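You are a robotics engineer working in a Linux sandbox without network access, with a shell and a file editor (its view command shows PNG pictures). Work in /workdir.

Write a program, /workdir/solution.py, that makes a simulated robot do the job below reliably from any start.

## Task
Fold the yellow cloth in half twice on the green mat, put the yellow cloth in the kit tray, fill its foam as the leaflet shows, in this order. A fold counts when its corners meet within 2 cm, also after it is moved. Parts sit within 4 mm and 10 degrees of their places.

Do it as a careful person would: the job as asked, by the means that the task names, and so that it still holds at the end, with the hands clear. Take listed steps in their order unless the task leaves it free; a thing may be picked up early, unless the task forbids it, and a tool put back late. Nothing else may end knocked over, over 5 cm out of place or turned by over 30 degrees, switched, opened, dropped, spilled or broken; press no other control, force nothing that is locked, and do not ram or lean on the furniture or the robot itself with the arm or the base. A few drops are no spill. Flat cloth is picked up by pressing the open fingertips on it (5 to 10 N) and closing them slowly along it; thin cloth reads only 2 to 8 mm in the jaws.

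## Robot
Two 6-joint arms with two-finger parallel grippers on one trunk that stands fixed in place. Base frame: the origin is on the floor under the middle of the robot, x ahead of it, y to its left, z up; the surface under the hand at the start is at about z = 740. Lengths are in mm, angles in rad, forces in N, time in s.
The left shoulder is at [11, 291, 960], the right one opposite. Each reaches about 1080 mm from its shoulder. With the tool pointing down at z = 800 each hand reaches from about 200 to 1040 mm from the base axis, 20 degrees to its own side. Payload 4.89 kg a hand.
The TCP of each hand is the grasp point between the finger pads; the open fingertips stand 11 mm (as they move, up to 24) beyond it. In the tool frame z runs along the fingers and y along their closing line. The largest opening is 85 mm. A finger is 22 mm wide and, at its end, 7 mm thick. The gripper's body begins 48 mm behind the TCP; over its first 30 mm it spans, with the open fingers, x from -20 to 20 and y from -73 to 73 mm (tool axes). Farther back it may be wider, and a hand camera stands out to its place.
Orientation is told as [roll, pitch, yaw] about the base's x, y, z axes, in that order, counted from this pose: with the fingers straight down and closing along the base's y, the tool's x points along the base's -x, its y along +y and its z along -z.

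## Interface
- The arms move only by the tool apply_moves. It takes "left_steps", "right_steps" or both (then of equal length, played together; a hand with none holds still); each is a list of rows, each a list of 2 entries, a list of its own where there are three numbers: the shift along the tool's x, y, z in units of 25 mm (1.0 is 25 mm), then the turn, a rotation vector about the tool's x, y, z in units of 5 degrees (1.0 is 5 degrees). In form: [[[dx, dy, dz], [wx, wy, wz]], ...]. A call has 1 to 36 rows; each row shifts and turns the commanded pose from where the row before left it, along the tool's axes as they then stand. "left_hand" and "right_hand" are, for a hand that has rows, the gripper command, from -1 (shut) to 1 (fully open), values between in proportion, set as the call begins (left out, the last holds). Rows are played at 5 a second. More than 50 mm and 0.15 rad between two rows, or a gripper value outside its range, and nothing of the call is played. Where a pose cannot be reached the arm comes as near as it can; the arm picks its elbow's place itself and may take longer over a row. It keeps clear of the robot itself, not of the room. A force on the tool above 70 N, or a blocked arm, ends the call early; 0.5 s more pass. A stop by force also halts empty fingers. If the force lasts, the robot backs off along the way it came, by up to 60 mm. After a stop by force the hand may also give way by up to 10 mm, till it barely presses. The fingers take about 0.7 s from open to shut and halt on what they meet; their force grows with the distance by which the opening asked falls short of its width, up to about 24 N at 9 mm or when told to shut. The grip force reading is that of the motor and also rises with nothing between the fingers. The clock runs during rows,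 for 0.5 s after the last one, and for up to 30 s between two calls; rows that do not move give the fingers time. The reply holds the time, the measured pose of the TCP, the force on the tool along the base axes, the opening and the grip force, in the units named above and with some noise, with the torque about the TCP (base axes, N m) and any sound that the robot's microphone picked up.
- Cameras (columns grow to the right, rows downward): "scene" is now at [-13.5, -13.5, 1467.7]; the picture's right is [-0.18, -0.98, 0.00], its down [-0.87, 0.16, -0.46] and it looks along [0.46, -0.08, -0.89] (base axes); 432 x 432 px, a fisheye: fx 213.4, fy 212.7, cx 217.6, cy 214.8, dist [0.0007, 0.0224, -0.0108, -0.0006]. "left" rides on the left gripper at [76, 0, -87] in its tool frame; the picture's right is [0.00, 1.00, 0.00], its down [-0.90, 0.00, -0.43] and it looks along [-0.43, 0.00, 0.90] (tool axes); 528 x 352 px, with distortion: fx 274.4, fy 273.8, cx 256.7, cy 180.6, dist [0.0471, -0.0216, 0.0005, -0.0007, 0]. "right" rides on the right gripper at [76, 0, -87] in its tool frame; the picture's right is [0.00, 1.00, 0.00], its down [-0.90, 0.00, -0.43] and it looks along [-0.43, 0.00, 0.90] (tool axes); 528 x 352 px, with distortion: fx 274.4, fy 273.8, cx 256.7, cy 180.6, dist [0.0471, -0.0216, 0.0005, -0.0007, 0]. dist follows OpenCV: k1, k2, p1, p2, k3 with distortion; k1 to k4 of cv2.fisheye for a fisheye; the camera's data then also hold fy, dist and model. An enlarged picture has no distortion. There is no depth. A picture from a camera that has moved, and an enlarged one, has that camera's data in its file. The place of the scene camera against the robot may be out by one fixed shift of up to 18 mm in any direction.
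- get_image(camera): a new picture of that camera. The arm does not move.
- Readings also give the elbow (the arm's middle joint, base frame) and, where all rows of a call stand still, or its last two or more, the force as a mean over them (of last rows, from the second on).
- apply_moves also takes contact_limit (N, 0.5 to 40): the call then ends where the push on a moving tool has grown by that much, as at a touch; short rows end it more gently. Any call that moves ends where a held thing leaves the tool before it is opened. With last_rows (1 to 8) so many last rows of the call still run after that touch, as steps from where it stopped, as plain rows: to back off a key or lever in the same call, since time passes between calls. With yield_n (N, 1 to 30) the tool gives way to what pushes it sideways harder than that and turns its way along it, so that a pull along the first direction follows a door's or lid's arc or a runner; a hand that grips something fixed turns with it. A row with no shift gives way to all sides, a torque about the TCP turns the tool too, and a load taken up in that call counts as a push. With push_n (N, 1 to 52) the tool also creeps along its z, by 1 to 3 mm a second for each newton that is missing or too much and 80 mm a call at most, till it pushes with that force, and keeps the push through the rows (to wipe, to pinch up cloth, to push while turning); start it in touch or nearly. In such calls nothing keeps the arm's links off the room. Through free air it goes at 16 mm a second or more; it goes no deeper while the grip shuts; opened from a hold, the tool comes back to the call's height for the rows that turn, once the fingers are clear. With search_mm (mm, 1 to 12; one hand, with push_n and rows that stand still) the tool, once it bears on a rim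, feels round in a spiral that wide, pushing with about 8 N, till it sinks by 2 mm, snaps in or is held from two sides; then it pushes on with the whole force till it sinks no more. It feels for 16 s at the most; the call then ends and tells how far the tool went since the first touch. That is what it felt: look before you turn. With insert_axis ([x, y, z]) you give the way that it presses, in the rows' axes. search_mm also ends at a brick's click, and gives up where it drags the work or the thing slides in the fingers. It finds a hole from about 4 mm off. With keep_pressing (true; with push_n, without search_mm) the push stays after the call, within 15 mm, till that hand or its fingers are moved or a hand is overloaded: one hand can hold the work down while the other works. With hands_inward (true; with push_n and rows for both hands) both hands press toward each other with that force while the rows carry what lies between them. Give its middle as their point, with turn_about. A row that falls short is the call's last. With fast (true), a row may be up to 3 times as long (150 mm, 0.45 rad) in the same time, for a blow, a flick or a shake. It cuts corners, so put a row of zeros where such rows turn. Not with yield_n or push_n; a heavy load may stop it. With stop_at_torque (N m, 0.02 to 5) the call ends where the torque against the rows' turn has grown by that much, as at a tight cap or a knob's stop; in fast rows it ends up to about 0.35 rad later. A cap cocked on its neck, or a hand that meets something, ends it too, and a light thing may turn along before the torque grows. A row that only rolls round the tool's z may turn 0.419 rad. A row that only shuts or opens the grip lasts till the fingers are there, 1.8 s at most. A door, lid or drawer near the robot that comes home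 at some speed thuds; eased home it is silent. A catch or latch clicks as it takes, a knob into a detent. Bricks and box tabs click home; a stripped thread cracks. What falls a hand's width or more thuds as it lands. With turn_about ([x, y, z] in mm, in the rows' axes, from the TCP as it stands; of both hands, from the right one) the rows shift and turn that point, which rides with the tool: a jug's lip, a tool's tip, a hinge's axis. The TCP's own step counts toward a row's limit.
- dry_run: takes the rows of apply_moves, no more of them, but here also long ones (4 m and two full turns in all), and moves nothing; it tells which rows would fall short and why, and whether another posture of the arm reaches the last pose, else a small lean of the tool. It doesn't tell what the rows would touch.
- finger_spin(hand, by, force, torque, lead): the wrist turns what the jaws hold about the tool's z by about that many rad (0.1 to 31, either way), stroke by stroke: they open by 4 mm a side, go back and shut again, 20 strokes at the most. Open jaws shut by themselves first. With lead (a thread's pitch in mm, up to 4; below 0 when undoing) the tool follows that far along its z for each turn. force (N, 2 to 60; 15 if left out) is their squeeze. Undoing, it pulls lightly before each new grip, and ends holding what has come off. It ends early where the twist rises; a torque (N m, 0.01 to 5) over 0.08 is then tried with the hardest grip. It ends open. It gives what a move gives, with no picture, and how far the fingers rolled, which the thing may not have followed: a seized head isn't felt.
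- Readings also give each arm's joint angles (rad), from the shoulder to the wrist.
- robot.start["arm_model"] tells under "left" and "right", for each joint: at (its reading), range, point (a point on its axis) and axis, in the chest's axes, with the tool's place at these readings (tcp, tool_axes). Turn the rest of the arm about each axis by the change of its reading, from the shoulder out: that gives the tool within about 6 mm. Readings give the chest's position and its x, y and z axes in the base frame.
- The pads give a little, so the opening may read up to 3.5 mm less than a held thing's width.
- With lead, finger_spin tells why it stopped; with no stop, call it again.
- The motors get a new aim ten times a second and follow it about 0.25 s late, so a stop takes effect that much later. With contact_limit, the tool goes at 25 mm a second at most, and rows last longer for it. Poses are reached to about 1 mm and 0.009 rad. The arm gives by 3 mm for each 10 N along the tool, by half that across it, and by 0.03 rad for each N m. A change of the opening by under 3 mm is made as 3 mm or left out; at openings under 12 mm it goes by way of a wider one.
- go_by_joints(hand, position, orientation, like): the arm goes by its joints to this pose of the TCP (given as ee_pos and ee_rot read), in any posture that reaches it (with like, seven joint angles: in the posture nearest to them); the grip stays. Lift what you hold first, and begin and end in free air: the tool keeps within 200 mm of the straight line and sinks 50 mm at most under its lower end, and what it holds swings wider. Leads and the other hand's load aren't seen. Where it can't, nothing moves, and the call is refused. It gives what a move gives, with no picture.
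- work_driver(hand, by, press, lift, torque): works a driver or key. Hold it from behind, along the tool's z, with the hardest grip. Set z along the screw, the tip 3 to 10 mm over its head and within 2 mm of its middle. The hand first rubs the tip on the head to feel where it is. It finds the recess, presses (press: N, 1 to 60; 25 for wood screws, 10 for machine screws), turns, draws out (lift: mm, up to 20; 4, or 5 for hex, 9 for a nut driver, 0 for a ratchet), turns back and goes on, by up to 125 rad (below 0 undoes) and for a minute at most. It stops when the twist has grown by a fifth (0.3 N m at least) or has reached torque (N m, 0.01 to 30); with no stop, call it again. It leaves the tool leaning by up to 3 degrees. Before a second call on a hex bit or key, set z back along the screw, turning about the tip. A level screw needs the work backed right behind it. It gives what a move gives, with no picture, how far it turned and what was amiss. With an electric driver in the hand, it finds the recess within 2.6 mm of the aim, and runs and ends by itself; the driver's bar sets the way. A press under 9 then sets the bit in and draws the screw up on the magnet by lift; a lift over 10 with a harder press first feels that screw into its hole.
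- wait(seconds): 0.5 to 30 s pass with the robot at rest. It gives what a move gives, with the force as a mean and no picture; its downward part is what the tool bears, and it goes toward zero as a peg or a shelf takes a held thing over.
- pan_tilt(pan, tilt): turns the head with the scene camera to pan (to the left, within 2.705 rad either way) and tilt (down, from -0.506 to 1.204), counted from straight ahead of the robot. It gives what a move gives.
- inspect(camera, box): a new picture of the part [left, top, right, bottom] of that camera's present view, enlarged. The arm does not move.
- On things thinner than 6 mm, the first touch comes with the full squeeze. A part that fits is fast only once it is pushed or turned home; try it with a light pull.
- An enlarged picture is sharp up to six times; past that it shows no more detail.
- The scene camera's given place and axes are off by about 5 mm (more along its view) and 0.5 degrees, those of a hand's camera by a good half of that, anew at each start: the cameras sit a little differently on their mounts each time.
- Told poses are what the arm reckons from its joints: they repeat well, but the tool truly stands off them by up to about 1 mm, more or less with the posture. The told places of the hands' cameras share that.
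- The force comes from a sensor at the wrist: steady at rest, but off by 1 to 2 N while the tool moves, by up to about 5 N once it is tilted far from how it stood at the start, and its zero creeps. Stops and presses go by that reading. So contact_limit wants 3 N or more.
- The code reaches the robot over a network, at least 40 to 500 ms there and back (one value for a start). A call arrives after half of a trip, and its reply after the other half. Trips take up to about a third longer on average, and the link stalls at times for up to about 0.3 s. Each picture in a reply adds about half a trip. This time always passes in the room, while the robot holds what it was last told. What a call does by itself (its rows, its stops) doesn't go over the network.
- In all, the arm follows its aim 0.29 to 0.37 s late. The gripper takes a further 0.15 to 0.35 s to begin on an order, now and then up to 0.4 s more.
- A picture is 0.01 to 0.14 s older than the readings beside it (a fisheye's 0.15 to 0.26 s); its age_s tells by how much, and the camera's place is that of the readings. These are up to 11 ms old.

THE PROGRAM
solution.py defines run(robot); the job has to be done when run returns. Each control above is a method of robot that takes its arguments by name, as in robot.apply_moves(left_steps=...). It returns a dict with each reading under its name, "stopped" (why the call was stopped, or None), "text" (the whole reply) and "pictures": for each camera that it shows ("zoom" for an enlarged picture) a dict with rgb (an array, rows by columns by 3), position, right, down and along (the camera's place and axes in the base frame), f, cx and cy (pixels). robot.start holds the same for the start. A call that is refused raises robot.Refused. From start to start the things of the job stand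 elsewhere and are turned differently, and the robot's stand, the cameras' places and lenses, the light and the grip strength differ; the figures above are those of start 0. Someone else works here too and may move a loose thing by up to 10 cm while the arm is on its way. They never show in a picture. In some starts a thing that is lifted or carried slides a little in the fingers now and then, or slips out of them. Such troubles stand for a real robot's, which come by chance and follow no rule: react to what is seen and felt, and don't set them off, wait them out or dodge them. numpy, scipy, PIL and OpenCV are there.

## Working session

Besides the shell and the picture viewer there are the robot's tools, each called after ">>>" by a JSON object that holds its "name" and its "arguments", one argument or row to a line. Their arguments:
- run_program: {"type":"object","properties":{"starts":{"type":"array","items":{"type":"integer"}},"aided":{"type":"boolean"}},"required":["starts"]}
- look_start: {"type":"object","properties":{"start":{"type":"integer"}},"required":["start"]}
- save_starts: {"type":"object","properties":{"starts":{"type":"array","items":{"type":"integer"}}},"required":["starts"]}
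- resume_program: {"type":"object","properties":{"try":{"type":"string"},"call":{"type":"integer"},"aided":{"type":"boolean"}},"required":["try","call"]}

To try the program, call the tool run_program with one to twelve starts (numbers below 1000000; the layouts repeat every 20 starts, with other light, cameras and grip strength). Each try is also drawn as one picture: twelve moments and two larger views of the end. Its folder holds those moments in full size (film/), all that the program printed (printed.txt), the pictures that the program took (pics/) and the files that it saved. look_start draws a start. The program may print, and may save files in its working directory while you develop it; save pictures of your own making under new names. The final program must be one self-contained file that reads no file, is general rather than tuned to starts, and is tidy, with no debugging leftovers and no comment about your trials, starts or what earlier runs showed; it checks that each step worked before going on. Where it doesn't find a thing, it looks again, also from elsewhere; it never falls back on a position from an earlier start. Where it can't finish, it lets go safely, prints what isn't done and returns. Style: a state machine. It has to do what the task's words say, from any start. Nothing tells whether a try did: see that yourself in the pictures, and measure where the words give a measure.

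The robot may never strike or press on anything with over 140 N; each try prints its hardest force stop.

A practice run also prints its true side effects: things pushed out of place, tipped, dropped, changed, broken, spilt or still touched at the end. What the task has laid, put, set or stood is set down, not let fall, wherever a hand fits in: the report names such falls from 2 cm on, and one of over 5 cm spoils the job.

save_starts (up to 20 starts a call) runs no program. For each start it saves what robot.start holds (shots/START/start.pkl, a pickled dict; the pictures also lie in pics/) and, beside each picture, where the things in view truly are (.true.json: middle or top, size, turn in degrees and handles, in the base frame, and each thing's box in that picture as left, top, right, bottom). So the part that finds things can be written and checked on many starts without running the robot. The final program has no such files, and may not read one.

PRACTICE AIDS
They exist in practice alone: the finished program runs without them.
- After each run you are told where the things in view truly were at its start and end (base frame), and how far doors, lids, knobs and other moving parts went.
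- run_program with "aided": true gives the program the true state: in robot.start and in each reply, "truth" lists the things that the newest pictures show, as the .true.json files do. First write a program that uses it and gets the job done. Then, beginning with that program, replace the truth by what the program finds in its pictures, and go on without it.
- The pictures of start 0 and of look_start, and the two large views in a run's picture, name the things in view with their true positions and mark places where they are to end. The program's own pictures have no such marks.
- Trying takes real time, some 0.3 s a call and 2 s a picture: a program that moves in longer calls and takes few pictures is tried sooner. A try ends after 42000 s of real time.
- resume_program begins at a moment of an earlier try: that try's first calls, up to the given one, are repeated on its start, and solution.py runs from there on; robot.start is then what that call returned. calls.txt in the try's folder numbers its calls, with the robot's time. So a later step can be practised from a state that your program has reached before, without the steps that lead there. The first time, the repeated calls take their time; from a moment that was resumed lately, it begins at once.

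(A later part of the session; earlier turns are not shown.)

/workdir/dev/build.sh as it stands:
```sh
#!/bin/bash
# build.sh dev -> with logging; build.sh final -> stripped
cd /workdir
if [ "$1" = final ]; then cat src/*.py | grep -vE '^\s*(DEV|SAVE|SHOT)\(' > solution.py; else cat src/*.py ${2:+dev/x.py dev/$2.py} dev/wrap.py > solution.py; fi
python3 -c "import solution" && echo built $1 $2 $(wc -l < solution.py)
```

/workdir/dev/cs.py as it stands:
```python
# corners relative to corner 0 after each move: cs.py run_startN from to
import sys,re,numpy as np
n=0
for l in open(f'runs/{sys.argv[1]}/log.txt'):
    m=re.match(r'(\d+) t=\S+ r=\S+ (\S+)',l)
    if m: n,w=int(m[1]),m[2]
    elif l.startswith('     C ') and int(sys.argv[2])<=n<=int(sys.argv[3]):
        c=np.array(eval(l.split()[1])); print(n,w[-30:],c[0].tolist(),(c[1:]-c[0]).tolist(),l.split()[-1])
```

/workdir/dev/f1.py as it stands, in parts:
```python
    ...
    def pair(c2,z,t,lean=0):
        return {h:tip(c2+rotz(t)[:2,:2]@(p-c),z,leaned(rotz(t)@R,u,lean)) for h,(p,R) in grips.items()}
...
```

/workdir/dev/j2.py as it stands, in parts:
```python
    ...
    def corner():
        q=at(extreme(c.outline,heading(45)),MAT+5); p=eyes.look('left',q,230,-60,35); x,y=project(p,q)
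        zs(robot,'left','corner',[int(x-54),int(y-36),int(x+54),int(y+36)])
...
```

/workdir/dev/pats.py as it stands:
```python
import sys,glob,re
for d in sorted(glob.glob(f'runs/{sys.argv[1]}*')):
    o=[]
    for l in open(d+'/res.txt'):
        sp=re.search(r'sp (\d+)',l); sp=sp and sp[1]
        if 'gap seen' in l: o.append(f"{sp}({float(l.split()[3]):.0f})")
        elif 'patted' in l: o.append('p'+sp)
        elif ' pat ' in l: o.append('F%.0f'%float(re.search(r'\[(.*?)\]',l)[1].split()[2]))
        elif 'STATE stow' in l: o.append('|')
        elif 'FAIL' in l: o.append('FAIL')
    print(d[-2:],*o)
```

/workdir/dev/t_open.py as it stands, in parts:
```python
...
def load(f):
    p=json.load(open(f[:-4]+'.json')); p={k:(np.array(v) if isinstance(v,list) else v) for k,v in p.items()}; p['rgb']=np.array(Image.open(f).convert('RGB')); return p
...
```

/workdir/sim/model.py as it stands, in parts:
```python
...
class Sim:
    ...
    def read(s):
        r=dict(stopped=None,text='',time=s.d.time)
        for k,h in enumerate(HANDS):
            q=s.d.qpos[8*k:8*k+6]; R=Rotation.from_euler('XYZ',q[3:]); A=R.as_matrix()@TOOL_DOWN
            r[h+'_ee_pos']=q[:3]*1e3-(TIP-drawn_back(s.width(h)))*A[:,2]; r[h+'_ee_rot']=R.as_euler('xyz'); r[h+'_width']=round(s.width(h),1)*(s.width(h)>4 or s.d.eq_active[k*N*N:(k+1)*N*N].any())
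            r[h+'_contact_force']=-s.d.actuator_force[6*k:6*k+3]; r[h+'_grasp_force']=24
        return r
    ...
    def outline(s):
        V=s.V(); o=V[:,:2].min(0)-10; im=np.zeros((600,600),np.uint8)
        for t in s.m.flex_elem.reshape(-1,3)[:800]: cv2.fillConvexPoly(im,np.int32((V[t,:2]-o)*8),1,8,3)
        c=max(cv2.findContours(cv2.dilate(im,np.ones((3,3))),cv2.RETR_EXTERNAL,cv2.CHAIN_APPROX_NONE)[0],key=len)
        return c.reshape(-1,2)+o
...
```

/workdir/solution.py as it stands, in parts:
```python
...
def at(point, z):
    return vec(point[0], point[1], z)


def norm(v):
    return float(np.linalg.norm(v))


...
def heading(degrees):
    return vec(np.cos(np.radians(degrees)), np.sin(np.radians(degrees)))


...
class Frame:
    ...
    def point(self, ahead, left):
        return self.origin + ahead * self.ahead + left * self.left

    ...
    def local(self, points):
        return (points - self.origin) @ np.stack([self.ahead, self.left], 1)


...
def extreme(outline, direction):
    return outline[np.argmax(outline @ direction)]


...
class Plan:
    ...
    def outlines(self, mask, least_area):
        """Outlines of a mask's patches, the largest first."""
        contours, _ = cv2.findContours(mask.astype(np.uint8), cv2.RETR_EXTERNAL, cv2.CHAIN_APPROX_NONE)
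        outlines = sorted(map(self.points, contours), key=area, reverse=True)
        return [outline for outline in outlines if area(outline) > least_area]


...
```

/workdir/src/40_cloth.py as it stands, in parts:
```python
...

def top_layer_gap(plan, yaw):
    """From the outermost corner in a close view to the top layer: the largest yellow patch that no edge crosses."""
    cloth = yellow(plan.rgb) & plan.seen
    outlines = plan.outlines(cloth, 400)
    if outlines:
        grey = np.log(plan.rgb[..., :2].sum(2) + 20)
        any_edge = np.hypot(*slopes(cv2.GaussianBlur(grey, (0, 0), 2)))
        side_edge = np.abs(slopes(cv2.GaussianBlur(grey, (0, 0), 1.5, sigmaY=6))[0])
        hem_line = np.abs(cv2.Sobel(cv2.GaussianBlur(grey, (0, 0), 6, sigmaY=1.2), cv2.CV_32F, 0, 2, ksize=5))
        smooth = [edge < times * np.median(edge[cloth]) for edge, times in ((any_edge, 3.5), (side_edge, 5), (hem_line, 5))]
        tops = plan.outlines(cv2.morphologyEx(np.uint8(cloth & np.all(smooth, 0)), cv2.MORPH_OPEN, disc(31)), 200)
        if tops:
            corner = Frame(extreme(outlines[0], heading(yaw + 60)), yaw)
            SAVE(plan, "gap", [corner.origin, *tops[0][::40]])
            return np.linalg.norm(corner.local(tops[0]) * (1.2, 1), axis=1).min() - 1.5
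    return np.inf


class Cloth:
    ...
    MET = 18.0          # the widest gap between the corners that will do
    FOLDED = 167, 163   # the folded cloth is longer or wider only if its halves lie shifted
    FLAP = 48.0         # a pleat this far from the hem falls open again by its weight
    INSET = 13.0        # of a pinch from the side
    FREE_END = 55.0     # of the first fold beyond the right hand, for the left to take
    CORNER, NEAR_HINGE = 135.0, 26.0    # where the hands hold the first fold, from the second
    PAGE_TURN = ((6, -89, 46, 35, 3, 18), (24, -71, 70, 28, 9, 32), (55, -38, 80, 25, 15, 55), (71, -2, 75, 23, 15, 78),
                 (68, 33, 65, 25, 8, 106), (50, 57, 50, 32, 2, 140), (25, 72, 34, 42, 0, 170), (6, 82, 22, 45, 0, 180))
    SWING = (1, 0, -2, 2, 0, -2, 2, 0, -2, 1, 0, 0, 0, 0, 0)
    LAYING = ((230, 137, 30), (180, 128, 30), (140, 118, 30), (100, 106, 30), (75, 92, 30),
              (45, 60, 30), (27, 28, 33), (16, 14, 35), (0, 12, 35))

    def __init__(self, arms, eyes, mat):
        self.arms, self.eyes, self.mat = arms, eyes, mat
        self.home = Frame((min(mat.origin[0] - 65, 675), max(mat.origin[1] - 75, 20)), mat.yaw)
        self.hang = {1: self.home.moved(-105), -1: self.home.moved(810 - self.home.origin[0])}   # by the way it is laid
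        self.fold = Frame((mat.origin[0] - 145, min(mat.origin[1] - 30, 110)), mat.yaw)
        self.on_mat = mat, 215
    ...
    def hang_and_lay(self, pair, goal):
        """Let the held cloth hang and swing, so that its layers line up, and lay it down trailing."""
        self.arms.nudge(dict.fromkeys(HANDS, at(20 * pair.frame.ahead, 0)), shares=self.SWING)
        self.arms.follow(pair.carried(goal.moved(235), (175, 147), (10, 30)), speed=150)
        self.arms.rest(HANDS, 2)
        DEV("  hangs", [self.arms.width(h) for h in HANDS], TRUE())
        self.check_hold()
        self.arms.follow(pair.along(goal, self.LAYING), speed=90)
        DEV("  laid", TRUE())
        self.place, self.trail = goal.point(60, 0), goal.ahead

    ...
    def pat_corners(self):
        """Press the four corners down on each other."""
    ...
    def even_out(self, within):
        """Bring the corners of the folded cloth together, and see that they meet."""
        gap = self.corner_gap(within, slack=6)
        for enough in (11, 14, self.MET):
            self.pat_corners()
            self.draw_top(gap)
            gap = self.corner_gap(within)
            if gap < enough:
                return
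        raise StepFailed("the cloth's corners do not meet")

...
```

```bash
cd /workdir; cat runs/18[56]_*/res.txt; grep -E "^[0-9]+ t=" runs/185_start51/log.txt | cut -c1-100
```

```text
2 start [[18, -19, 8], [7, -36, 7], [1, -1, 1]]
4 x [[17, -17, 9], [6, -26, 5], [2, -2, 0]] [4.0, 2.5]
6 x [[15, -18, 8], [6, -26, 5], [1, -2, 0]] [4.0, 2.5]
8 f [[18, -18, 8], [6, -24, 4], [1, -2, 0]] [4.0, 2.5]
10 F [[21, -19, 9], [7, -22, 4], [2, -2, 0]] [4.0, 2.5]
2 start [[12, -23, 2], [1, -24, 5], [-7, 12, 21]]
4 x [[13, -21, 2], [0, -21, 2], [-9, 12, 19]] [4.1, 2.2]
6 x [[14, -21, 3], [1, -20, 3], [-8, 13, 20]] [4.1, 2.2]
8 f [[15, -21, 2], [1, -19, 3], [-8, 14, 20]] [4.1, 2.2]
10 F [[17, -20, 3], [1, -18, 3], [-7, 14, 20]] [4.1, 2.2]
1 t=300.3 r=5  wait {seconds: 0.5}
2 t=300.3 r=6  get_image {camera: scene}
3 t=306.4 r=27 <lambda>>nudge  {left_steps: 24, right_steps: 24}
4 t=308.3 r=34   {left_steps: 5, right_steps: 5}
5 t=314.1 r=53 <lambda>>nudge  {left_steps: 24, right_steps: 24}
6 t=316.0 r=61   {left_steps: 5, right_steps: 5}
7 t=321.2 r=84 <lambda>  {left_steps: 21, right_steps: 21, fast: True}
8 t=323.1 r=93   {left_steps: 5, right_steps: 5}
9 t=328.3 r=114 <lambda>  {left_steps: 21, right_steps: 21, fast: True}
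10 t=330.2 r=121   {left_steps: 5, right_steps: 5}
```

```bash
cd /workdir && python3 - <<'EOF'
p='src/40_cloth.py'; s=open(p).read()
s=s.replace("    SWING = (1, 0, -2, 2, 0, -2, 2, 0, -2, 1, 0, 0, 0, 0, 0)\n","    SWING = (1, 0, -2) + (2, 0, -2) * 5 + (1,) + (0,) * 6\n")
s=s.replace("at(20 * pair.frame.ahead, 0)), shares","at(24 * pair.frame.ahead, 0)), shares")
s=s.replace('''def top_layer_gap(plan, yaw):
''','''def step_width(outline, yaw):
    """How far apart two corners lie, if they make a step in the outline."""
    ends = [extreme(outline, heading(yaw + turn)) for turn in (20, 70)]
    depth = max(-cv2.pointPolygonTest(np.float32(outline), point.tolist(), True) for point in np.linspace(*ends, 11))
    return norm(ends[0] - ends[1]) - 3 if depth > 4 else 0.0


def top_layer_gap(plan, yaw):
''')
s=s.replace("            return np.linalg.norm(corner.local(tops[0]) * (1.2, 1), axis=1).min() - 1.5\n","            return max(np.linalg.norm(corner.local(tops[0]) * (1.2, 1), axis=1).min() - 1.5, step_width(outlines[0], yaw))\n")
open(p,'w').write(s)
EOF
bash dev/build.sh dev c1 && python3 - <<'EOF'
import sys,pickle
sys.path[:0]=['/workdir']
from solution import *
D=pickle.load(open('/workdir/data/steps2.pkl','rb'))
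print([(f[5:-4],round(step_width(o,0)),round(max(norm(a-b) for a in C for b in C))) for f,(o,C,g) in D.items() if step_width(o,0)>0])
EOF
```

```text
built dev c1 1743
[('153_start9/p191', 17, 17), ('153_start9/p341', 15, 16), ('179_start69/p368', 21, 41), ('179_start69/p420', 18, 35), ('179_start69/p432', 17, 33), ('179_start70/p148', 16, 17), ('182_start54/p151', 13, 19), ('182_start54/p166', 24, 26), ('182_start54/p181', 27, 29), ('182_start54/p216', 31, 31), ('182_start54/p231', 31, 33), ('182_start54/p465', 19, 19), ('182_start69/p147', 23, 47)]
```

>>> {"name": "run_program", "arguments": {
  "starts": [100,101,102,103,104,105,106,107,108,29,111,114],
  "aided": true
}}

```text
start 100: the program ran to its end; ended at 452 s after 217 calls; force stops 0; side effects: none; picture: runs/187_start100/film.png
truly, at the start (base frame, mm): yellow cloth middle [771.0, 245.0, 759.0], its own corners [[745.0, 285.0, 748.0], [690.0, 237.0, 745.0], [881.0, 188.0, 745.0], [884.0, 318.0, 745.0]], 31% lying open; green mat top [775.0, 180.0, 744.0], turned 90.0 degrees; kit tray top [680.0, -190.0, 744.0], turned -90.0 degrees; blue spray bottle middle [791.0, -335.0, 789.0], turned -42.0 degrees; red primer bottle middle [868.0, -366.0, 774.0], turned -27.0 degrees; green wax tube middle [481.0, -212.0, 780.0], turned 6.0 degrees; pocket squeegee middle [609.0, -345.0, 789.0], turned -90.0 degrees; felt block middle [708.0, -438.0, 770.0], turned 129.0 degrees
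truly, at the end (base frame, mm): yellow cloth middle [678.0, -193.0, 748.0], its own corners [[747.0, -127.0, 745.0], [748.0, -126.0, 748.0], [746.0, -118.0, 746.0], [744.0, -118.0, 745.0]], 27% lying open; green mat top [775.0, 180.0, 744.0], turned 90.0 degrees; kit tray top [680.0, -190.0, 744.0], turned -90.0 degrees; blue spray bottle middle [791.0, -335.0, 789.0], turned -42.0 degrees; red primer bottle middle [868.0, -366.0, 774.0], turned -27.0 degrees; green wax tube middle [481.0, -212.0, 780.0], turned 6.0 degrees; pocket squeegee middle [609.0, -345.0, 789.0], turned -90.0 degrees; felt block middle [708.0, -438.0, 770.0], turned 129.0 degrees; kit tray middle [730.0, -190.0, 755.0], turned -90.0 degrees; wax tin middle [530.0, 735.0, 748.0], turned -100.0 degrees; red pack middle [435.0, 745.0, 748.0], turned -87.0 degrees; brush middle [630.0, 745.0, 749.0], turned -96.0 degrees
The kit is packed.

start 101: the program ran to its end; ended at 552 s after 299 calls; force stops 0; side effects: none; picture: runs/187_start101/film.png
truly, at the start (base frame, mm): yellow cloth middle [739.0, 270.0, 762.0], its own corners [[701.0, 306.0, 745.0], [654.0, 248.0, 745.0], [836.0, 222.0, 745.0], [853.0, 340.0, 745.0]], 34% lying open; green mat top [725.0, 180.0, 744.0], turned 90.0 degrees; kit tray top [630.0, -190.0, 744.0], turned -90.0 degrees; blue spray bottle middle [658.0, -406.0, 789.0], turned -98.0 degrees; red primer bottle middle [781.0, -449.0, 774.0], turned 80.0 degrees; green wax tube middle [827.0, -351.0, 780.0], turned 20.0 degrees; pocket squeegee middle [559.0, -345.0, 789.0], turned -90.0 degrees; felt block middle [478.0, -296.0, 770.0], turned 130.0 degrees
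truly, at the end (base frame, mm): yellow cloth middle [626.0, -190.0, 748.0], its own corners [[695.0, -123.0, 745.0], [698.0, -123.0, 748.0], [695.0, -119.0, 748.0], [692.0, -117.0, 745.0]], 26% lying open; green mat top [725.0, 180.0, 744.0], turned 90.0 degrees; kit tray top [630.0, -190.0, 744.0], turned -90.0 degrees; blue spray bottle middle [658.0, -406.0, 789.0], turned -98.0 degrees; red primer bottle middle [781.0, -449.0, 774.0], turned 80.0 degrees; green wax tube middle [827.0, -351.0, 780.0], turned 20.0 degrees; pocket squeegee middle [559.0, -345.0, 789.0], turned -90.0 degrees; felt block middle [478.0, -296.0, 770.0], turned 130.0 degrees; kit tray middle [680.0, -190.0, 755.0], turned -90.0 degrees; wax tin middle [480.0, 735.0, 748.0], turned -100.0 degrees; brush middle [580.0, 745.0, 749.0], turned -96.0 degrees
The kit is packed.

start 102: the program ran to its end; ended at 596 s after 303 calls; force stops 0; side effects: none; picture: runs/187_start102/film.png
truly, at the start (base frame, mm): yellow cloth middle [789.0, 172.0, 758.0], its own corners [[770.0, 223.0, 749.0], [709.0, 186.0, 745.0], [861.0, 69.0, 745.0], [906.0, 220.0, 746.0]], 37% lying open; green mat top [725.0, 180.0, 744.0], turned 90.0 degrees; kit tray top [630.0, -190.0, 744.0], turned -90.0 degrees; blue spray bottle middle [625.0, -346.0, 789.0], turned 179.0 degrees; red primer bottle middle [770.0, -385.0, 774.0], turned 57.0 degrees; green wax tube middle [443.0, -239.0, 780.0], turned 16.0 degrees; pocket squeegee middle [559.0, -345.0, 789.0], turned -90.0 degrees; felt block middle [677.0, -472.0, 770.0], turned -126.0 degrees; kit tray middle [680.0, -190.0, 755.0], turned -90.0 degrees
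truly, at the end (base frame, mm): yellow cloth middle [626.0, -192.0, 748.0], its own corners [[697.0, -129.0, 745.0], [699.0, -125.0, 748.0], [696.0, -123.0, 748.0], [697.0, -123.0, 746.0]], 25% lying open; green mat top [725.0, 180.0, 744.0], turned 90.0 degrees; kit tray top [630.0, -190.0, 744.0], turned -90.0 degrees; blue spray bottle middle [625.0, -346.0, 789.0], turned 179.0 degrees; red primer bottle middle [770.0, -385.0, 774.0], turned 57.0 degrees; green wax tube middle [443.0, -239.0, 780.0], turned 16.0 degrees; pocket squeegee middle [559.0, -345.0, 789.0], turned -90.0 degrees; felt block middle [677.0, -472.0, 770.0], turned -126.0 degrees; kit tray middle [680.0, -190.0, 755.0], turned -90.0 degrees; wax tin middle [480.0, 735.0, 748.0], turned -100.0 degrees; brush middle [580.0, 745.0, 749.0], turned -96.0 degrees
The kit is packed.

start 103: the program ran to its end; ended at 430 s after 237 calls; force stops 0; side effects: none; picture: runs/187_start103/film.png
truly, at the start (base frame, mm): yellow cloth middle [759.0, 264.0, 759.0], its own corners [[721.0, 332.0, 761.0], [681.0, 264.0, 745.0], [849.0, 171.0, 746.0], [891.0, 317.0, 745.0]], 32% lying open; green mat top [725.0, 180.0, 744.0], turned 90.0 degrees; kit tray top [630.0, -190.0, 744.0], turned -90.0 degrees; blue spray bottle middle [647.0, -431.0, 789.0], turned -131.0 degrees; red primer bottle middle [664.0, -379.0, 774.0], turned -6.0 degrees; green wax tube middle [808.0, -374.0, 780.0], turned 58.0 degrees; pocket squeegee middle [559.0, -345.0, 789.0], turned -90.0 degrees; felt block middle [470.0, -422.0, 770.0], turned -134.0 degrees; kit tray middle [680.0, -190.0, 755.0], turned -90.0 degrees
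truly, at the end (base frame, mm): yellow cloth middle [625.0, -191.0, 749.0], its own corners [[696.0, -125.0, 745.0], [697.0, -122.0, 750.0], [693.0, -118.0, 749.0], [692.0, -122.0, 747.0]], 26% lying open; green mat top [725.0, 180.0, 744.0], turned 90.0 degrees; kit tray top [630.0, -190.0, 744.0], turned -90.0 degrees; blue spray bottle middle [647.0, -431.0, 789.0], turned -131.0 degrees; red primer bottle middle [664.0, -379.0, 774.0], turned -6.0 degrees; green wax tube middle [808.0, -374.0, 780.0], turned 58.0 degrees; pocket squeegee middle [559.0, -345.0, 789.0], turned -90.0 degrees; felt block middle [470.0, -422.0, 770.0], turned -134.0 degrees; kit tray middle [680.0, -190.0, 755.0], turned -90.0 degrees; wax tin middle [480.0, 735.0, 748.0], turned -100.0 degrees; brush middle [580.0, 745.0, 749.0], turned -96.0 degrees
The kit is packed.

start 104: the program ran to its end; ended at 561 s after 288 calls; force stops 0; side effects: none; picture: runs/187_start104/film.png
truly, at the start (base frame, mm): yellow cloth middle [736.0, 213.0, 761.0], its own corners [[699.0, 258.0, 745.0], [664.0, 195.0, 745.0], [850.0, 216.0, 745.0], [798.0, 338.0, 745.0]], 30% lying open; green mat top [675.0, 180.0, 744.0], turned 90.0 degrees; kit tray top [580.0, -190.0, 744.0], turned -90.0 degrees; blue spray bottle middle [733.0, -427.0, 789.0], turned -82.0 degrees; red primer bottle middle [759.0, -358.0, 774.0], turned 19.0 degrees; green wax tube middle [562.0, -344.0, 780.0], turned -133.0 degrees; pocket squeegee middle [509.0, -345.0, 789.0], turned -90.0 degrees; felt block middle [659.0, -347.0, 770.0], turned -109.0 degrees; kit tray middle [630.0, -190.0, 755.0], turned -90.0 degrees; cleaning kit leaflet middle [911.0, -305.0, 873.0], turned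 -86.0 degrees
truly, at the end (base frame, mm): yellow cloth middle [575.0, -194.0, 748.0], its own corners [[642.0, -127.0, 745.0], [648.0, -124.0, 748.0], [643.0, -120.0, 748.0], [643.0, -123.0, 747.0]], 27% lying open; green mat top [675.0, 180.0, 744.0], turned 90.0 degrees; kit tray top [580.0, -190.0, 744.0], turned -90.0 degrees; blue spray bottle middle [733.0, -427.0, 789.0], turned -82.0 degrees; red primer bottle middle [759.0, -358.0, 774.0], turned 19.0 degrees; green wax tube middle [562.0, -344.0, 780.0], turned -133.0 degrees; pocket squeegee middle [509.0, -345.0, 789.0], turned -90.0 degrees; felt block middle [659.0, -347.0, 770.0], turned -109.0 degrees; kit tray middle [630.0, -190.0, 755.0], turned -90.0 degrees; cleaning kit leaflet middle [911.0, -305.0, 873.0], turned -86.0 degrees; brush middle [530.0, 745.0, 749.0], turned -96.0 degrees; wax tin middle [430.0, 735.0, 748.0], turned -100.0 degrees
The kit is packed.

start 105: the program ran to its end; ended at 466 s after 216 calls; force stops 0; side effects: none; picture: runs/187_start105/film.png
truly, at the start (base frame, mm): yellow cloth middle [641.0, 194.0, 760.0], its own corners [[595.0, 226.0, 758.0], [568.0, 159.0, 745.0], [759.0, 144.0, 745.0], [742.0, 298.0, 747.0]], 32% lying open; green mat top [675.0, 180.0, 744.0], turned 90.0 degrees; kit tray top [580.0, -190.0, 744.0], turned -90.0 degrees; blue spray bottle middle [681.0, -410.0, 789.0], turned -118.0 degrees; red primer bottle middle [617.0, -355.0, 774.0], turned 105.0 degrees; green wax tube middle [765.0, -371.0, 780.0], turned 141.0 degrees; pocket squeegee middle [509.0, -345.0, 789.0], turned -90.0 degrees; felt block middle [577.0, -460.0, 770.0], turned -22.0 degrees; cleaning kit leaflet middle [919.0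, -301.0, 873.0], turned -91.0 degrees; kit tray middle [630.0, -190.0, 755.0], turned -90.0 degrees
truly, at the end (base frame, mm): yellow cloth middle [575.0, -192.0, 748.0], its own corners [[646.0, -129.0, 745.0], [649.0, -125.0, 747.0], [644.0, -119.0, 746.0], [643.0, -124.0, 745.0]], 26% lying open; green mat top [675.0, 180.0, 744.0], turned 90.0 degrees; kit tray top [580.0, -190.0, 744.0], turned -90.0 degrees; blue spray bottle middle [681.0, -410.0, 789.0], turned -118.0 degrees; red primer bottle middle [617.0, -355.0, 774.0], turned 105.0 degrees; green wax tube middle [765.0, -371.0, 780.0], turned 141.0 degrees; pocket squeegee middle [509.0, -345.0, 789.0], turned -90.0 degrees; felt block middle [577.0, -460.0, 770.0], turned -22.0 degrees; kit tray middle [630.0, -190.0, 755.0], turned -90.0 degrees; cleaning kit leaflet middle [919.0, -301.0, 873.0], turned -91.0 degrees; brush middle [530.0, 745.0, 749.0], turned -96.0 degrees; wax tin middle [430.0, 735.0, 748.0], turned -100.0 degrees
The kit is packed.

start 106: the program ran to its end; ended at 557 s after 297 calls; force stops 0; side effects: none; picture: runs/187_start106/film.png
truly, at the start (base frame, mm): yellow cloth middle [854.0, 152.0, 758.0], its own corners [[821.0, 198.0, 749.0], [773.0, 145.0, 745.0], [957.0, 91.0, 745.0], [954.0, 240.0, 747.0]], 35% lying open; green mat top [775.0, 80.0, 744.0], turned 90.0 degrees; kit tray top [680.0, -290.0, 744.0], turned -90.0 degrees; blue spray bottle middle [806.0, -470.0, 789.0], turned -100.0 degrees; red primer bottle middle [874.0, -468.0, 774.0], turned 58.0 degrees; green wax tube middle [722.0, -473.0, 780.0], turned -132.0 degrees; pocket squeegee middle [609.0, -445.0, 789.0], turned -90.0 degrees; felt block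 middle [862.0, -530.0, 770.0], turned -168.0 degrees; kit tray middle [730.0, -290.0, 755.0], turned -90.0 degrees
truly, at the end (base frame, mm): yellow cloth middle [677.0, -292.0, 748.0], its own corners [[748.0, -229.0, 745.0], [749.0, -222.0, 747.0], [747.0, -219.0, 746.0], [746.0, -223.0, 745.0]], 25% lying open; green mat top [775.0, 80.0, 744.0], turned 90.0 degrees; kit tray top [680.0, -290.0, 744.0], turned -90.0 degrees; blue spray bottle middle [806.0, -470.0, 789.0], turned -100.0 degrees; red primer bottle middle [874.0, -468.0, 774.0], turned 58.0 degrees; green wax tube middle [722.0, -473.0, 780.0], turned -132.0 degrees; pocket squeegee middle [609.0, -445.0, 789.0], turned -90.0 degrees; felt block middle [862.0, -530.0, 770.0], turned -168.0 degrees; wax tin middle [530.0, 635.0, 748.0], turned -100.0 degrees; kit tray middle [730.0, -290.0, 755.0], turned -90.0 degrees; red pack middle [435.0, 645.0, 748.0], turned -87.0 degrees; brush middle [630.0, 645.0, 749.0], turned -96.0 degrees; mailer right inner wall middle [490.0, 746.0, 741.0], turned to 0.0 degrees (shut 90.0, open 0.0)
truly, parts that move: mailer right inner wall turns from 90 (shut) to 0 (open) degrees: 0 at the start, 0 to 0 on the way, 0 at the end
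The kit is packed.

start 107: the program ran to its end; ended at 949 s after 494 calls; force stops 0; side effects: none; picture: runs/187_start107/film.png
truly, at the start (base frame, mm): yellow cloth middle [765.0, 146.0, 757.0], its own corners [[730.0, 194.0, 753.0], [685.0, 139.0, 745.0], [878.0, 97.0, 745.0], [870.0, 256.0, 746.0]], 40% lying open; green mat top [775.0, 130.0, 744.0], turned 90.0 degrees; kit tray top [680.0, -240.0, 744.0], turned -90.0 degrees; blue spray bottle middle [670.0, -499.0, 789.0], turned -94.0 degrees; red primer bottle middle [824.0, -427.0, 774.0], turned 78.0 degrees; green wax tube middle [504.0, -442.0, 780.0], turned 160.0 degrees; pocket squeegee middle [609.0, -395.0, 789.0], turned -90.0 degrees; felt block middle [756.0, -433.0, 770.0], turned 24.0 degrees; kit tray middle [730.0, -240.0, 755.0], turned -90.0 degrees
truly, at the end (base frame, mm): yellow cloth middle [676.0, -241.0, 748.0], its own corners [[746.0, -170.0, 753.0], [746.0, -174.0, 746.0], [747.0, -177.0, 745.0], [749.0, -171.0, 756.0]], 26% lying open; green mat top [775.0, 130.0, 744.0], turned 90.0 degrees; kit tray top [680.0, -238.0, 744.0], turned -90.0 degrees; blue spray bottle middle [670.0, -499.0, 789.0], turned -94.0 degrees; red primer bottle middle [824.0, -427.0, 774.0], turned 78.0 degrees; green wax tube middle [504.0, -442.0, 780.0], turned 160.0 degrees; pocket squeegee middle [609.0, -395.0, 789.0], turned -90.0 degrees; felt block middle [756.0, -433.0, 770.0], turned 24.0 degrees; kit tray middle [730.0, -239.0, 755.0], turned -90.0 degrees; wax tin middle [530.0, 685.0, 748.0], turned -100.0 degrees; red pack middle [435.0, 695.0, 748.0], turned -87.0 degrees; brush middle [630.0, 695.0, 749.0], turned -96.0 degrees
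stow: the cloth does not lie folded
The kit is packed.

start 108: the program ran to its end; ended at 417 s after 215 calls; force stops 0; side effects: none; picture: runs/187_start108/film.png
truly, at the start (base frame, mm): yellow cloth middle [698.0, 249.0, 759.0], its own corners [[672.0, 286.0, 745.0], [611.0, 240.0, 745.0], [788.0, 169.0, 745.0], [808.0, 329.0, 745.0]], 37% lying open; green mat top [725.0, 130.0, 744.0], turned 90.0 degrees; kit tray top [630.0, -240.0, 744.0], turned -90.0 degrees; blue spray bottle middle [698.0, -439.0, 789.0], turned -10.0 degrees; red primer bottle middle [774.0, -457.0, 774.0], turned -23.0 degrees; green wax tube middle [704.0, -530.0, 780.0], turned -162.0 degrees; pocket squeegee middle [559.0, -395.0, 789.0], turned -90.0 degrees; felt block middle [633.0, -402.0, 770.0], turned 83.0 degrees; kit tray middle [680.0, -240.0, 755.0], turned -90.0 degrees
truly, at the end (base frame, mm): yellow cloth middle [629.0, -241.0, 748.0], its own corners [[696.0, -175.0, 745.0], [699.0, -172.0, 747.0], [695.0, -170.0, 746.0], [694.0, -170.0, 745.0]], 25% lying open; green mat top [725.0, 130.0, 744.0], turned 90.0 degrees; kit tray top [630.0, -240.0, 744.0], turned -90.0 degrees; blue spray bottle middle [698.0, -439.0, 789.0], turned -10.0 degrees; red primer bottle middle [774.0, -457.0, 774.0], turned -23.0 degrees; green wax tube middle [704.0, -530.0, 780.0], turned -162.0 degrees; pocket squeegee middle [559.0, -395.0, 789.0], turned -90.0 degrees; felt block middle [633.0, -402.0, 770.0], turned 83.0 degrees; kit tray middle [680.0, -240.0, 755.0], turned -90.0 degrees; wax tin middle [480.0, 685.0, 748.0], turned -100.0 degrees; brush middle [580.0, 695.0, 749.0], turned -96.0 degrees; red pack middle [385.0,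 695.0, 748.0], turned -87.0 degrees
The kit is packed.

start 29: the program ran to its end; ended at 432 s after 212 calls; force stops 0; side effects: none; picture: runs/187_start29/film.png
truly, at the start (base frame, mm): yellow cloth middle [674.0, 272.0, 758.0], its own corners [[657.0, 314.0, 748.0], [590.0, 285.0, 745.0], [753.0, 163.0, 745.0], [802.0, 311.0, 745.0]], 33% lying open; green mat top [675.0, 180.0, 744.0], turned 90.0 degrees; kit tray top [580.0, -190.0, 744.0], turned -90.0 degrees; blue spray bottle middle [605.0, -357.0, 789.0], turned -51.0 degrees; red primer bottle middle [350.0, -285.0, 774.0], turned 3.0 degrees; green wax tube middle [674.0, -349.0, 780.0], turned 54.0 degrees; pocket squeegee middle [509.0, -345.0, 789.0], turned -90.0 degrees; felt block middle [664.0, -451.0, 770.0], turned -61.0 degrees; kit tray middle [630.0, -190.0, 755.0], turned -90.0 degrees; cleaning kit leaflet middle [898.0, -355.0, 873.0], turned -91.0 degrees
truly, at the end (base frame, mm): yellow cloth middle [576.0, -193.0, 748.0], its own corners [[644.0, -125.0, 745.0], [647.0, -126.0, 748.0], [645.0, -124.0, 747.0], [643.0, -122.0, 746.0]], 27% lying open; green mat top [675.0, 180.0, 744.0], turned 90.0 degrees; kit tray top [580.0, -190.0, 744.0], turned -90.0 degrees; blue spray bottle middle [605.0, -357.0, 789.0], turned -51.0 degrees; red primer bottle middle [350.0, -285.0, 774.0], turned 3.0 degrees; green wax tube middle [674.0, -349.0, 780.0], turned 54.0 degrees; pocket squeegee middle [509.0, -345.0, 789.0], turned -90.0 degrees; felt block middle [664.0, -451.0, 770.0], turned -61.0 degrees; kit tray middle [630.0, -190.0, 755.0], turned -90.0 degrees; cleaning kit leaflet middle [898.0, -355.0, 873.0], turned -91.0 degrees; brush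 middle [530.0, 745.0, 749.0], turned -96.0 degrees; wax tin middle [430.0, 735.0, 748.0], turned -100.0 degrees
The kit is packed.

start 111: the program ran to its end; ended at 494 s after 264 calls; force stops 0; side effects: none; picture: runs/187_start111/film.png
truly, at the start (base frame, mm): yellow cloth middle [712.0, 268.0, 760.0], its own corners [[697.0, 321.0, 745.0], [642.0, 253.0, 745.0], [825.0, 234.0, 745.0], [802.0, 373.0, 745.0]], 31% lying open; green mat top [725.0, 180.0, 744.0], turned 90.0 degrees; kit tray top [630.0, -190.0, 744.0], turned -90.0 degrees; blue spray bottle middle [753.0, -392.0, 789.0], turned 173.0 degrees; red primer bottle middle [735.0, -325.0, 774.0], turned 180.0 degrees; green wax tube middle [492.0, -222.0, 780.0], turned -61.0 degrees; pocket squeegee middle [559.0, -345.0, 789.0], turned -90.0 degrees; felt block middle [501.0, -461.0, 770.0], turned -5.0 degrees; kit tray middle [680.0, -190.0, 755.0], turned -90.0 degrees; cleaning kit leaflet middle [947.0, -314.0, 873.0], turned -89.0 degrees
truly, at the end (base frame, mm): yellow cloth middle [624.0, -190.0, 748.0], its own corners [[698.0, -131.0, 745.0], [687.0, -129.0, 750.0], [696.0, -119.0, 746.0], [693.0, -122.0, 745.0]], 27% lying open; green mat top [725.0, 180.0, 744.0], turned 90.0 degrees; kit tray top [630.0, -190.0, 744.0], turned -90.0 degrees; blue spray bottle middle [753.0, -392.0, 789.0], turned 173.0 degrees; red primer bottle middle [735.0, -325.0, 774.0], turned 180.0 degrees; green wax tube middle [492.0, -222.0, 780.0], turned -61.0 degrees; pocket squeegee middle [559.0, -345.0, 789.0], turned -90.0 degrees; felt block middle [501.0, -461.0, 770.0], turned -5.0 degrees; kit tray middle [680.0, -190.0, 755.0], turned -90.0 degrees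; wax tin middle [480.0, 735.0, 748.0], turned -100.0 degrees; brush middle [580.0, 745.0, 749.0], turned -96.0 degrees
The kit is packed.

start 114: the program ran to its end; ended at 508 s after 264 calls; force stops 0; side effects: none; picture: runs/187_start114/film.png
truly, at the start (base frame, mm): yellow cloth middle [714.0, 109.0, 760.0], its own corners [[697.0, 148.0, 745.0], [634.0, 105.0, 745.0], [799.0, 46.0, 745.0], [840.0, 180.0, 751.0]], 30% lying open; kit tray top [580.0, -290.0, 744.0], turned -90.0 degrees; blue spray bottle middle [605.0, -432.0, 789.0], turned -65.0 degrees; red primer bottle middle [592.0, -530.0, 774.0], turned -5.0 degrees; green wax tube middle [385.0, -352.0, 780.0], turned -111.0 degrees; pocket squeegee middle [509.0, -445.0, 789.0], turned -90.0 degrees; felt block middle [701.0, -470.0, 770.0], turned -167.0 degrees; kit tray middle [630.0, -290.0, 755.0], turned -90.0 degrees
truly, at the end (base frame, mm): yellow cloth middle [574.0, -289.0, 748.0], its own corners [[647.0, -231.0, 745.0], [650.0, -226.0, 753.0], [647.0, -219.0, 747.0], [644.0, -222.0, 745.0]], 26% lying open; green mat top [675.0, 80.0, 744.0], turned 90.0 degrees; kit tray top [580.0, -290.0, 744.0], turned -90.0 degrees; blue spray bottle middle [605.0, -432.0, 789.0], turned -65.0 degrees; red primer bottle middle [592.0, -530.0, 774.0], turned -5.0 degrees; green wax tube middle [385.0, -352.0, 780.0], turned -111.0 degrees; pocket squeegee middle [509.0, -445.0, 789.0], turned -90.0 degrees; felt block middle [701.0, -470.0, 770.0], turned -167.0 degrees; kit tray middle [630.0, -290.0, 755.0], turned -90.0 degrees; brush middle [530.0, 645.0, 749.0], turned -96.0 degrees; wax tin middle [430.0, 635.0, 748.0], turned -100.0 degrees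; red pack middle [335.0, 645.0, 748.0], turned -87.0 degrees; cleaning kit leaflet middle [908.0, -405.0, 873.0], turned -90.0 degrees
The kit is packed.
```

```bash
cd /workdir; cp -r src keep/src187; python3 dev/pats.py 187 | sed 's/ F[0-9]*//g'; grep -B22 -A3 FAIL runs/187_start107/res.txt | grep -v pat | cut -c1-150
```

```text
00 17(18) p16 5(4) | 12(11) p12 9(8)
01 18(19) p18 9(7) | 12(11) p12 9(7)
02 10(12) p9 4(5) | 7(6) p7 7(3)
03 13(14) p9 5(2) | 8(6) p9 9(4)
04 9(9) p9 11(6) | 11(9) p10 8(4)
05 12(11) p12 8(4) | 9(7) p9 10(5)
06 13(14) p12 9(4) | 10(7) p10 10(4)
07 25(15) p21 19(7) | 22(13) p22 23(13) p24 22(27) p23AIL 12(8) p11 12(2) | 12(6) p12 13(4)
08 16(14) p16 10(8) | 9(7) p9 6(3)
11 19(21) p24 16(17) p18 15(14) | 18(14) p20 14(12) p15 14(12)
14 13(12) p13 9(8) | 14(10) p14 12(10)
29 24(22) p23 13(10) | 9(7) p9 6(3)
178 look 23372 [164. 155.] 0.5208563208580017 [[750,257,745],[758,240,746],[757,239,747],[751,257,746]] top 766 sp 19
183   pressed {'left': 5.4, 'right': 6.9}
194   shut [4.1, 1.9] [[750,257,745],[757,244,746],[757,239,747],[751,257,746]] top 766 sp 19
196   behind 0.0 1.0 [3.3, 1.9]
198   hangs [3.3, 1.9] [[854,-186,793],[871,-184,801],[871,-185,798],[854,-182,796]] top 938 sp 19
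204 tray 0.54 [ 729.7 -239.6  770. ] -0.05724339434775782
207 look 23503 [166. 154.] 2.0 [[730,-168,745],[745,-182,745],[735,-166,745],[731,-165,746]] top 760 sp 22
211   gap seen 12.9 [[730,-168,745],[745,-182,745],[735,-166,745],[731,-165,746]] top 760 sp 22
218   drawn 32.0 3.3 [-0.4 -1.3  2.1] [[730,-165,745],[746,-174,745],[736,-164,745],[730,-163,746]] top 764 sp 19
222 look 23656 [167. 154.] 0.0 [[731,-165,745],[735,-184,749],[741,-162,745],[731,-162,747]] top 763 sp 23
226   gap seen 13.3 [[731,-165,745],[735,-184,749],[741,-162,745],[731,-162,747]] top 763 sp 23
233   drawn 32.0 3.4 [-0.5 -1.3  2.8] [[731,-163,745],[736,-180,750],[741,-160,745],[731,-160,746]] top 764 sp 21
237 look 23680 [167. 155.] 0.0 [[731,-162,745],[736,-180,749],[740,-159,745],[731,-159,747]] top 763 sp 22
241   gap seen 27.1 [[731,-162,745],[736,-180,749],[740,-159,745],[731,-159,747]] top 763 sp 22
248   drawn 39.1 3.1 [-0.6 -1.1  2.5] [[726,-146,745],[732,-166,760],[731,-146,766],[725,-154,751]] top 772 sp 26
252 look 23780 [173. 155.] 3.5 [[727,-143,745],[743,-156,754],[745,-142,762],[728,-142,747]] top 765 sp 25
252 FAIL stow the cloth does not lie folded
252 STATE release [[727,-143,745],[743,-156,754],[745,-142,762],[728,-142,747]] top 765 sp 25
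254 STATE inspect [[727,-143,745],[743,-156,754],[745,-142,762],[728,-142,747]] top 765 sp 25
257 look 24030 [172. 157.] 2.7 [[727,-143,745],[743,-156,754],[745,-142,762],[728,-142,747]] top 765 sp 25
```

```bash
cd /workdir && python3 - <<'EOF'
p='src/40_cloth.py'; s=open(p).read()
s=s.replace('''        for enough in (11, 14, self.MET):
            self.pat_corners()
''','''        self.pat_corners()
        for enough in (11, 14, self.MET):
''')
open(p,'w').write(s)
EOF
bash dev/build.sh final && python3 dev/unused.py; grep -nE "DEV|SAVE|SHOT|TRUE|truth|open\(|pickle" solution.py; diff solution.py keep/final180.py; rm -rf keep/src187; cp -r src keep/src188; cp solution.py keep/final188.py
```

```text
built final 1629
unused def release 1556
unused def fill 1585
unused def check 1590
leftover? 773 if not self.lies_open():
leftover? 777 def lies_open(self):
leftover? 1561 if self.cloth.lies_open():
longest 144
773:        if not self.lies_open():
777:    def lies_open(self):
1561:        if self.cloth.lies_open():
617,623d616
< def step_width(outline, yaw):
<     """How far apart two corners lie, if they make a step in the outline."""
<     ends = [extreme(outline, heading(yaw + turn)) for turn in (20, 70)]
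<     depth = max(-cv2.pointPolygonTest(np.float32(outline), point.tolist(), True) for point in np.linspace(*ends, 11))
<     return norm(ends[0] - ends[1]) - 3 if depth > 4 else 0.0
< 
< 
637c630
<             return max(np.linalg.norm(corner.local(tops[0]) * (1.2, 1), axis=1).min() - 1.5, step_width(outlines[0], yaw))
---
>             return np.linalg.norm(corner.local(tops[0]) * (1.2, 1), axis=1).min() - 1.5
652c645
<     SWING = (1, 0, -2) + (2, 0, -2) * 5 + (1,) + (0,) * 6
---
>     SWING = (1, 0, -2, 2, 0, -2, 2, 0, -2, 1, 0, 0, 0, 0, 0)
835c828
<         self.arms.nudge(dict.fromkeys(HANDS, at(24 * pair.frame.ahead, 0)), shares=self.SWING)
---
>         self.arms.nudge(dict.fromkeys(HANDS, at(20 * pair.frame.ahead, 0)), shares=self.SWING)
903c896
<     def check_folded(self, within, slack=0.0):
---
>     def check_folded(self, within):
907c900
<         if any(size < CLOTH / 2 - 11) or any(size - slack > self.FOLDED) or area(self.outline) < 0.88 * size.prod():
---
>         if any(size < CLOTH / 2 - 11) or any(size > self.FOLDED) or area(self.outline) < 0.88 * size.prod():
917,918c910,911
<     def corner_gap(self, within, slack=0.0):
<         self.check_folded(within, slack)
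---
>     def corner_gap(self, within):
>         self.check_folded(within)
925,932d917
<     def pat_corners(self):
<         """Press the four corners down on each other."""
<         corner = self.open_corner()
<         tip, axes = at(corner.point(-14, -14), MAT), tool(corner.yaw)
<         self.arms.travel({self.hand: (tip + 40 * UP, axes)}, 0, MAT + 60)
<         self.arms.follow([{self.hand: (tip, axes)}], speed=25, contact_limit=8)
<         self.arms.nudge({self.hand: 40 * UP})
< 
947,948c932
<         gap = self.corner_gap(within, slack=6)
<         self.pat_corners()
---
>         gap = self.corner_gap(within)
```

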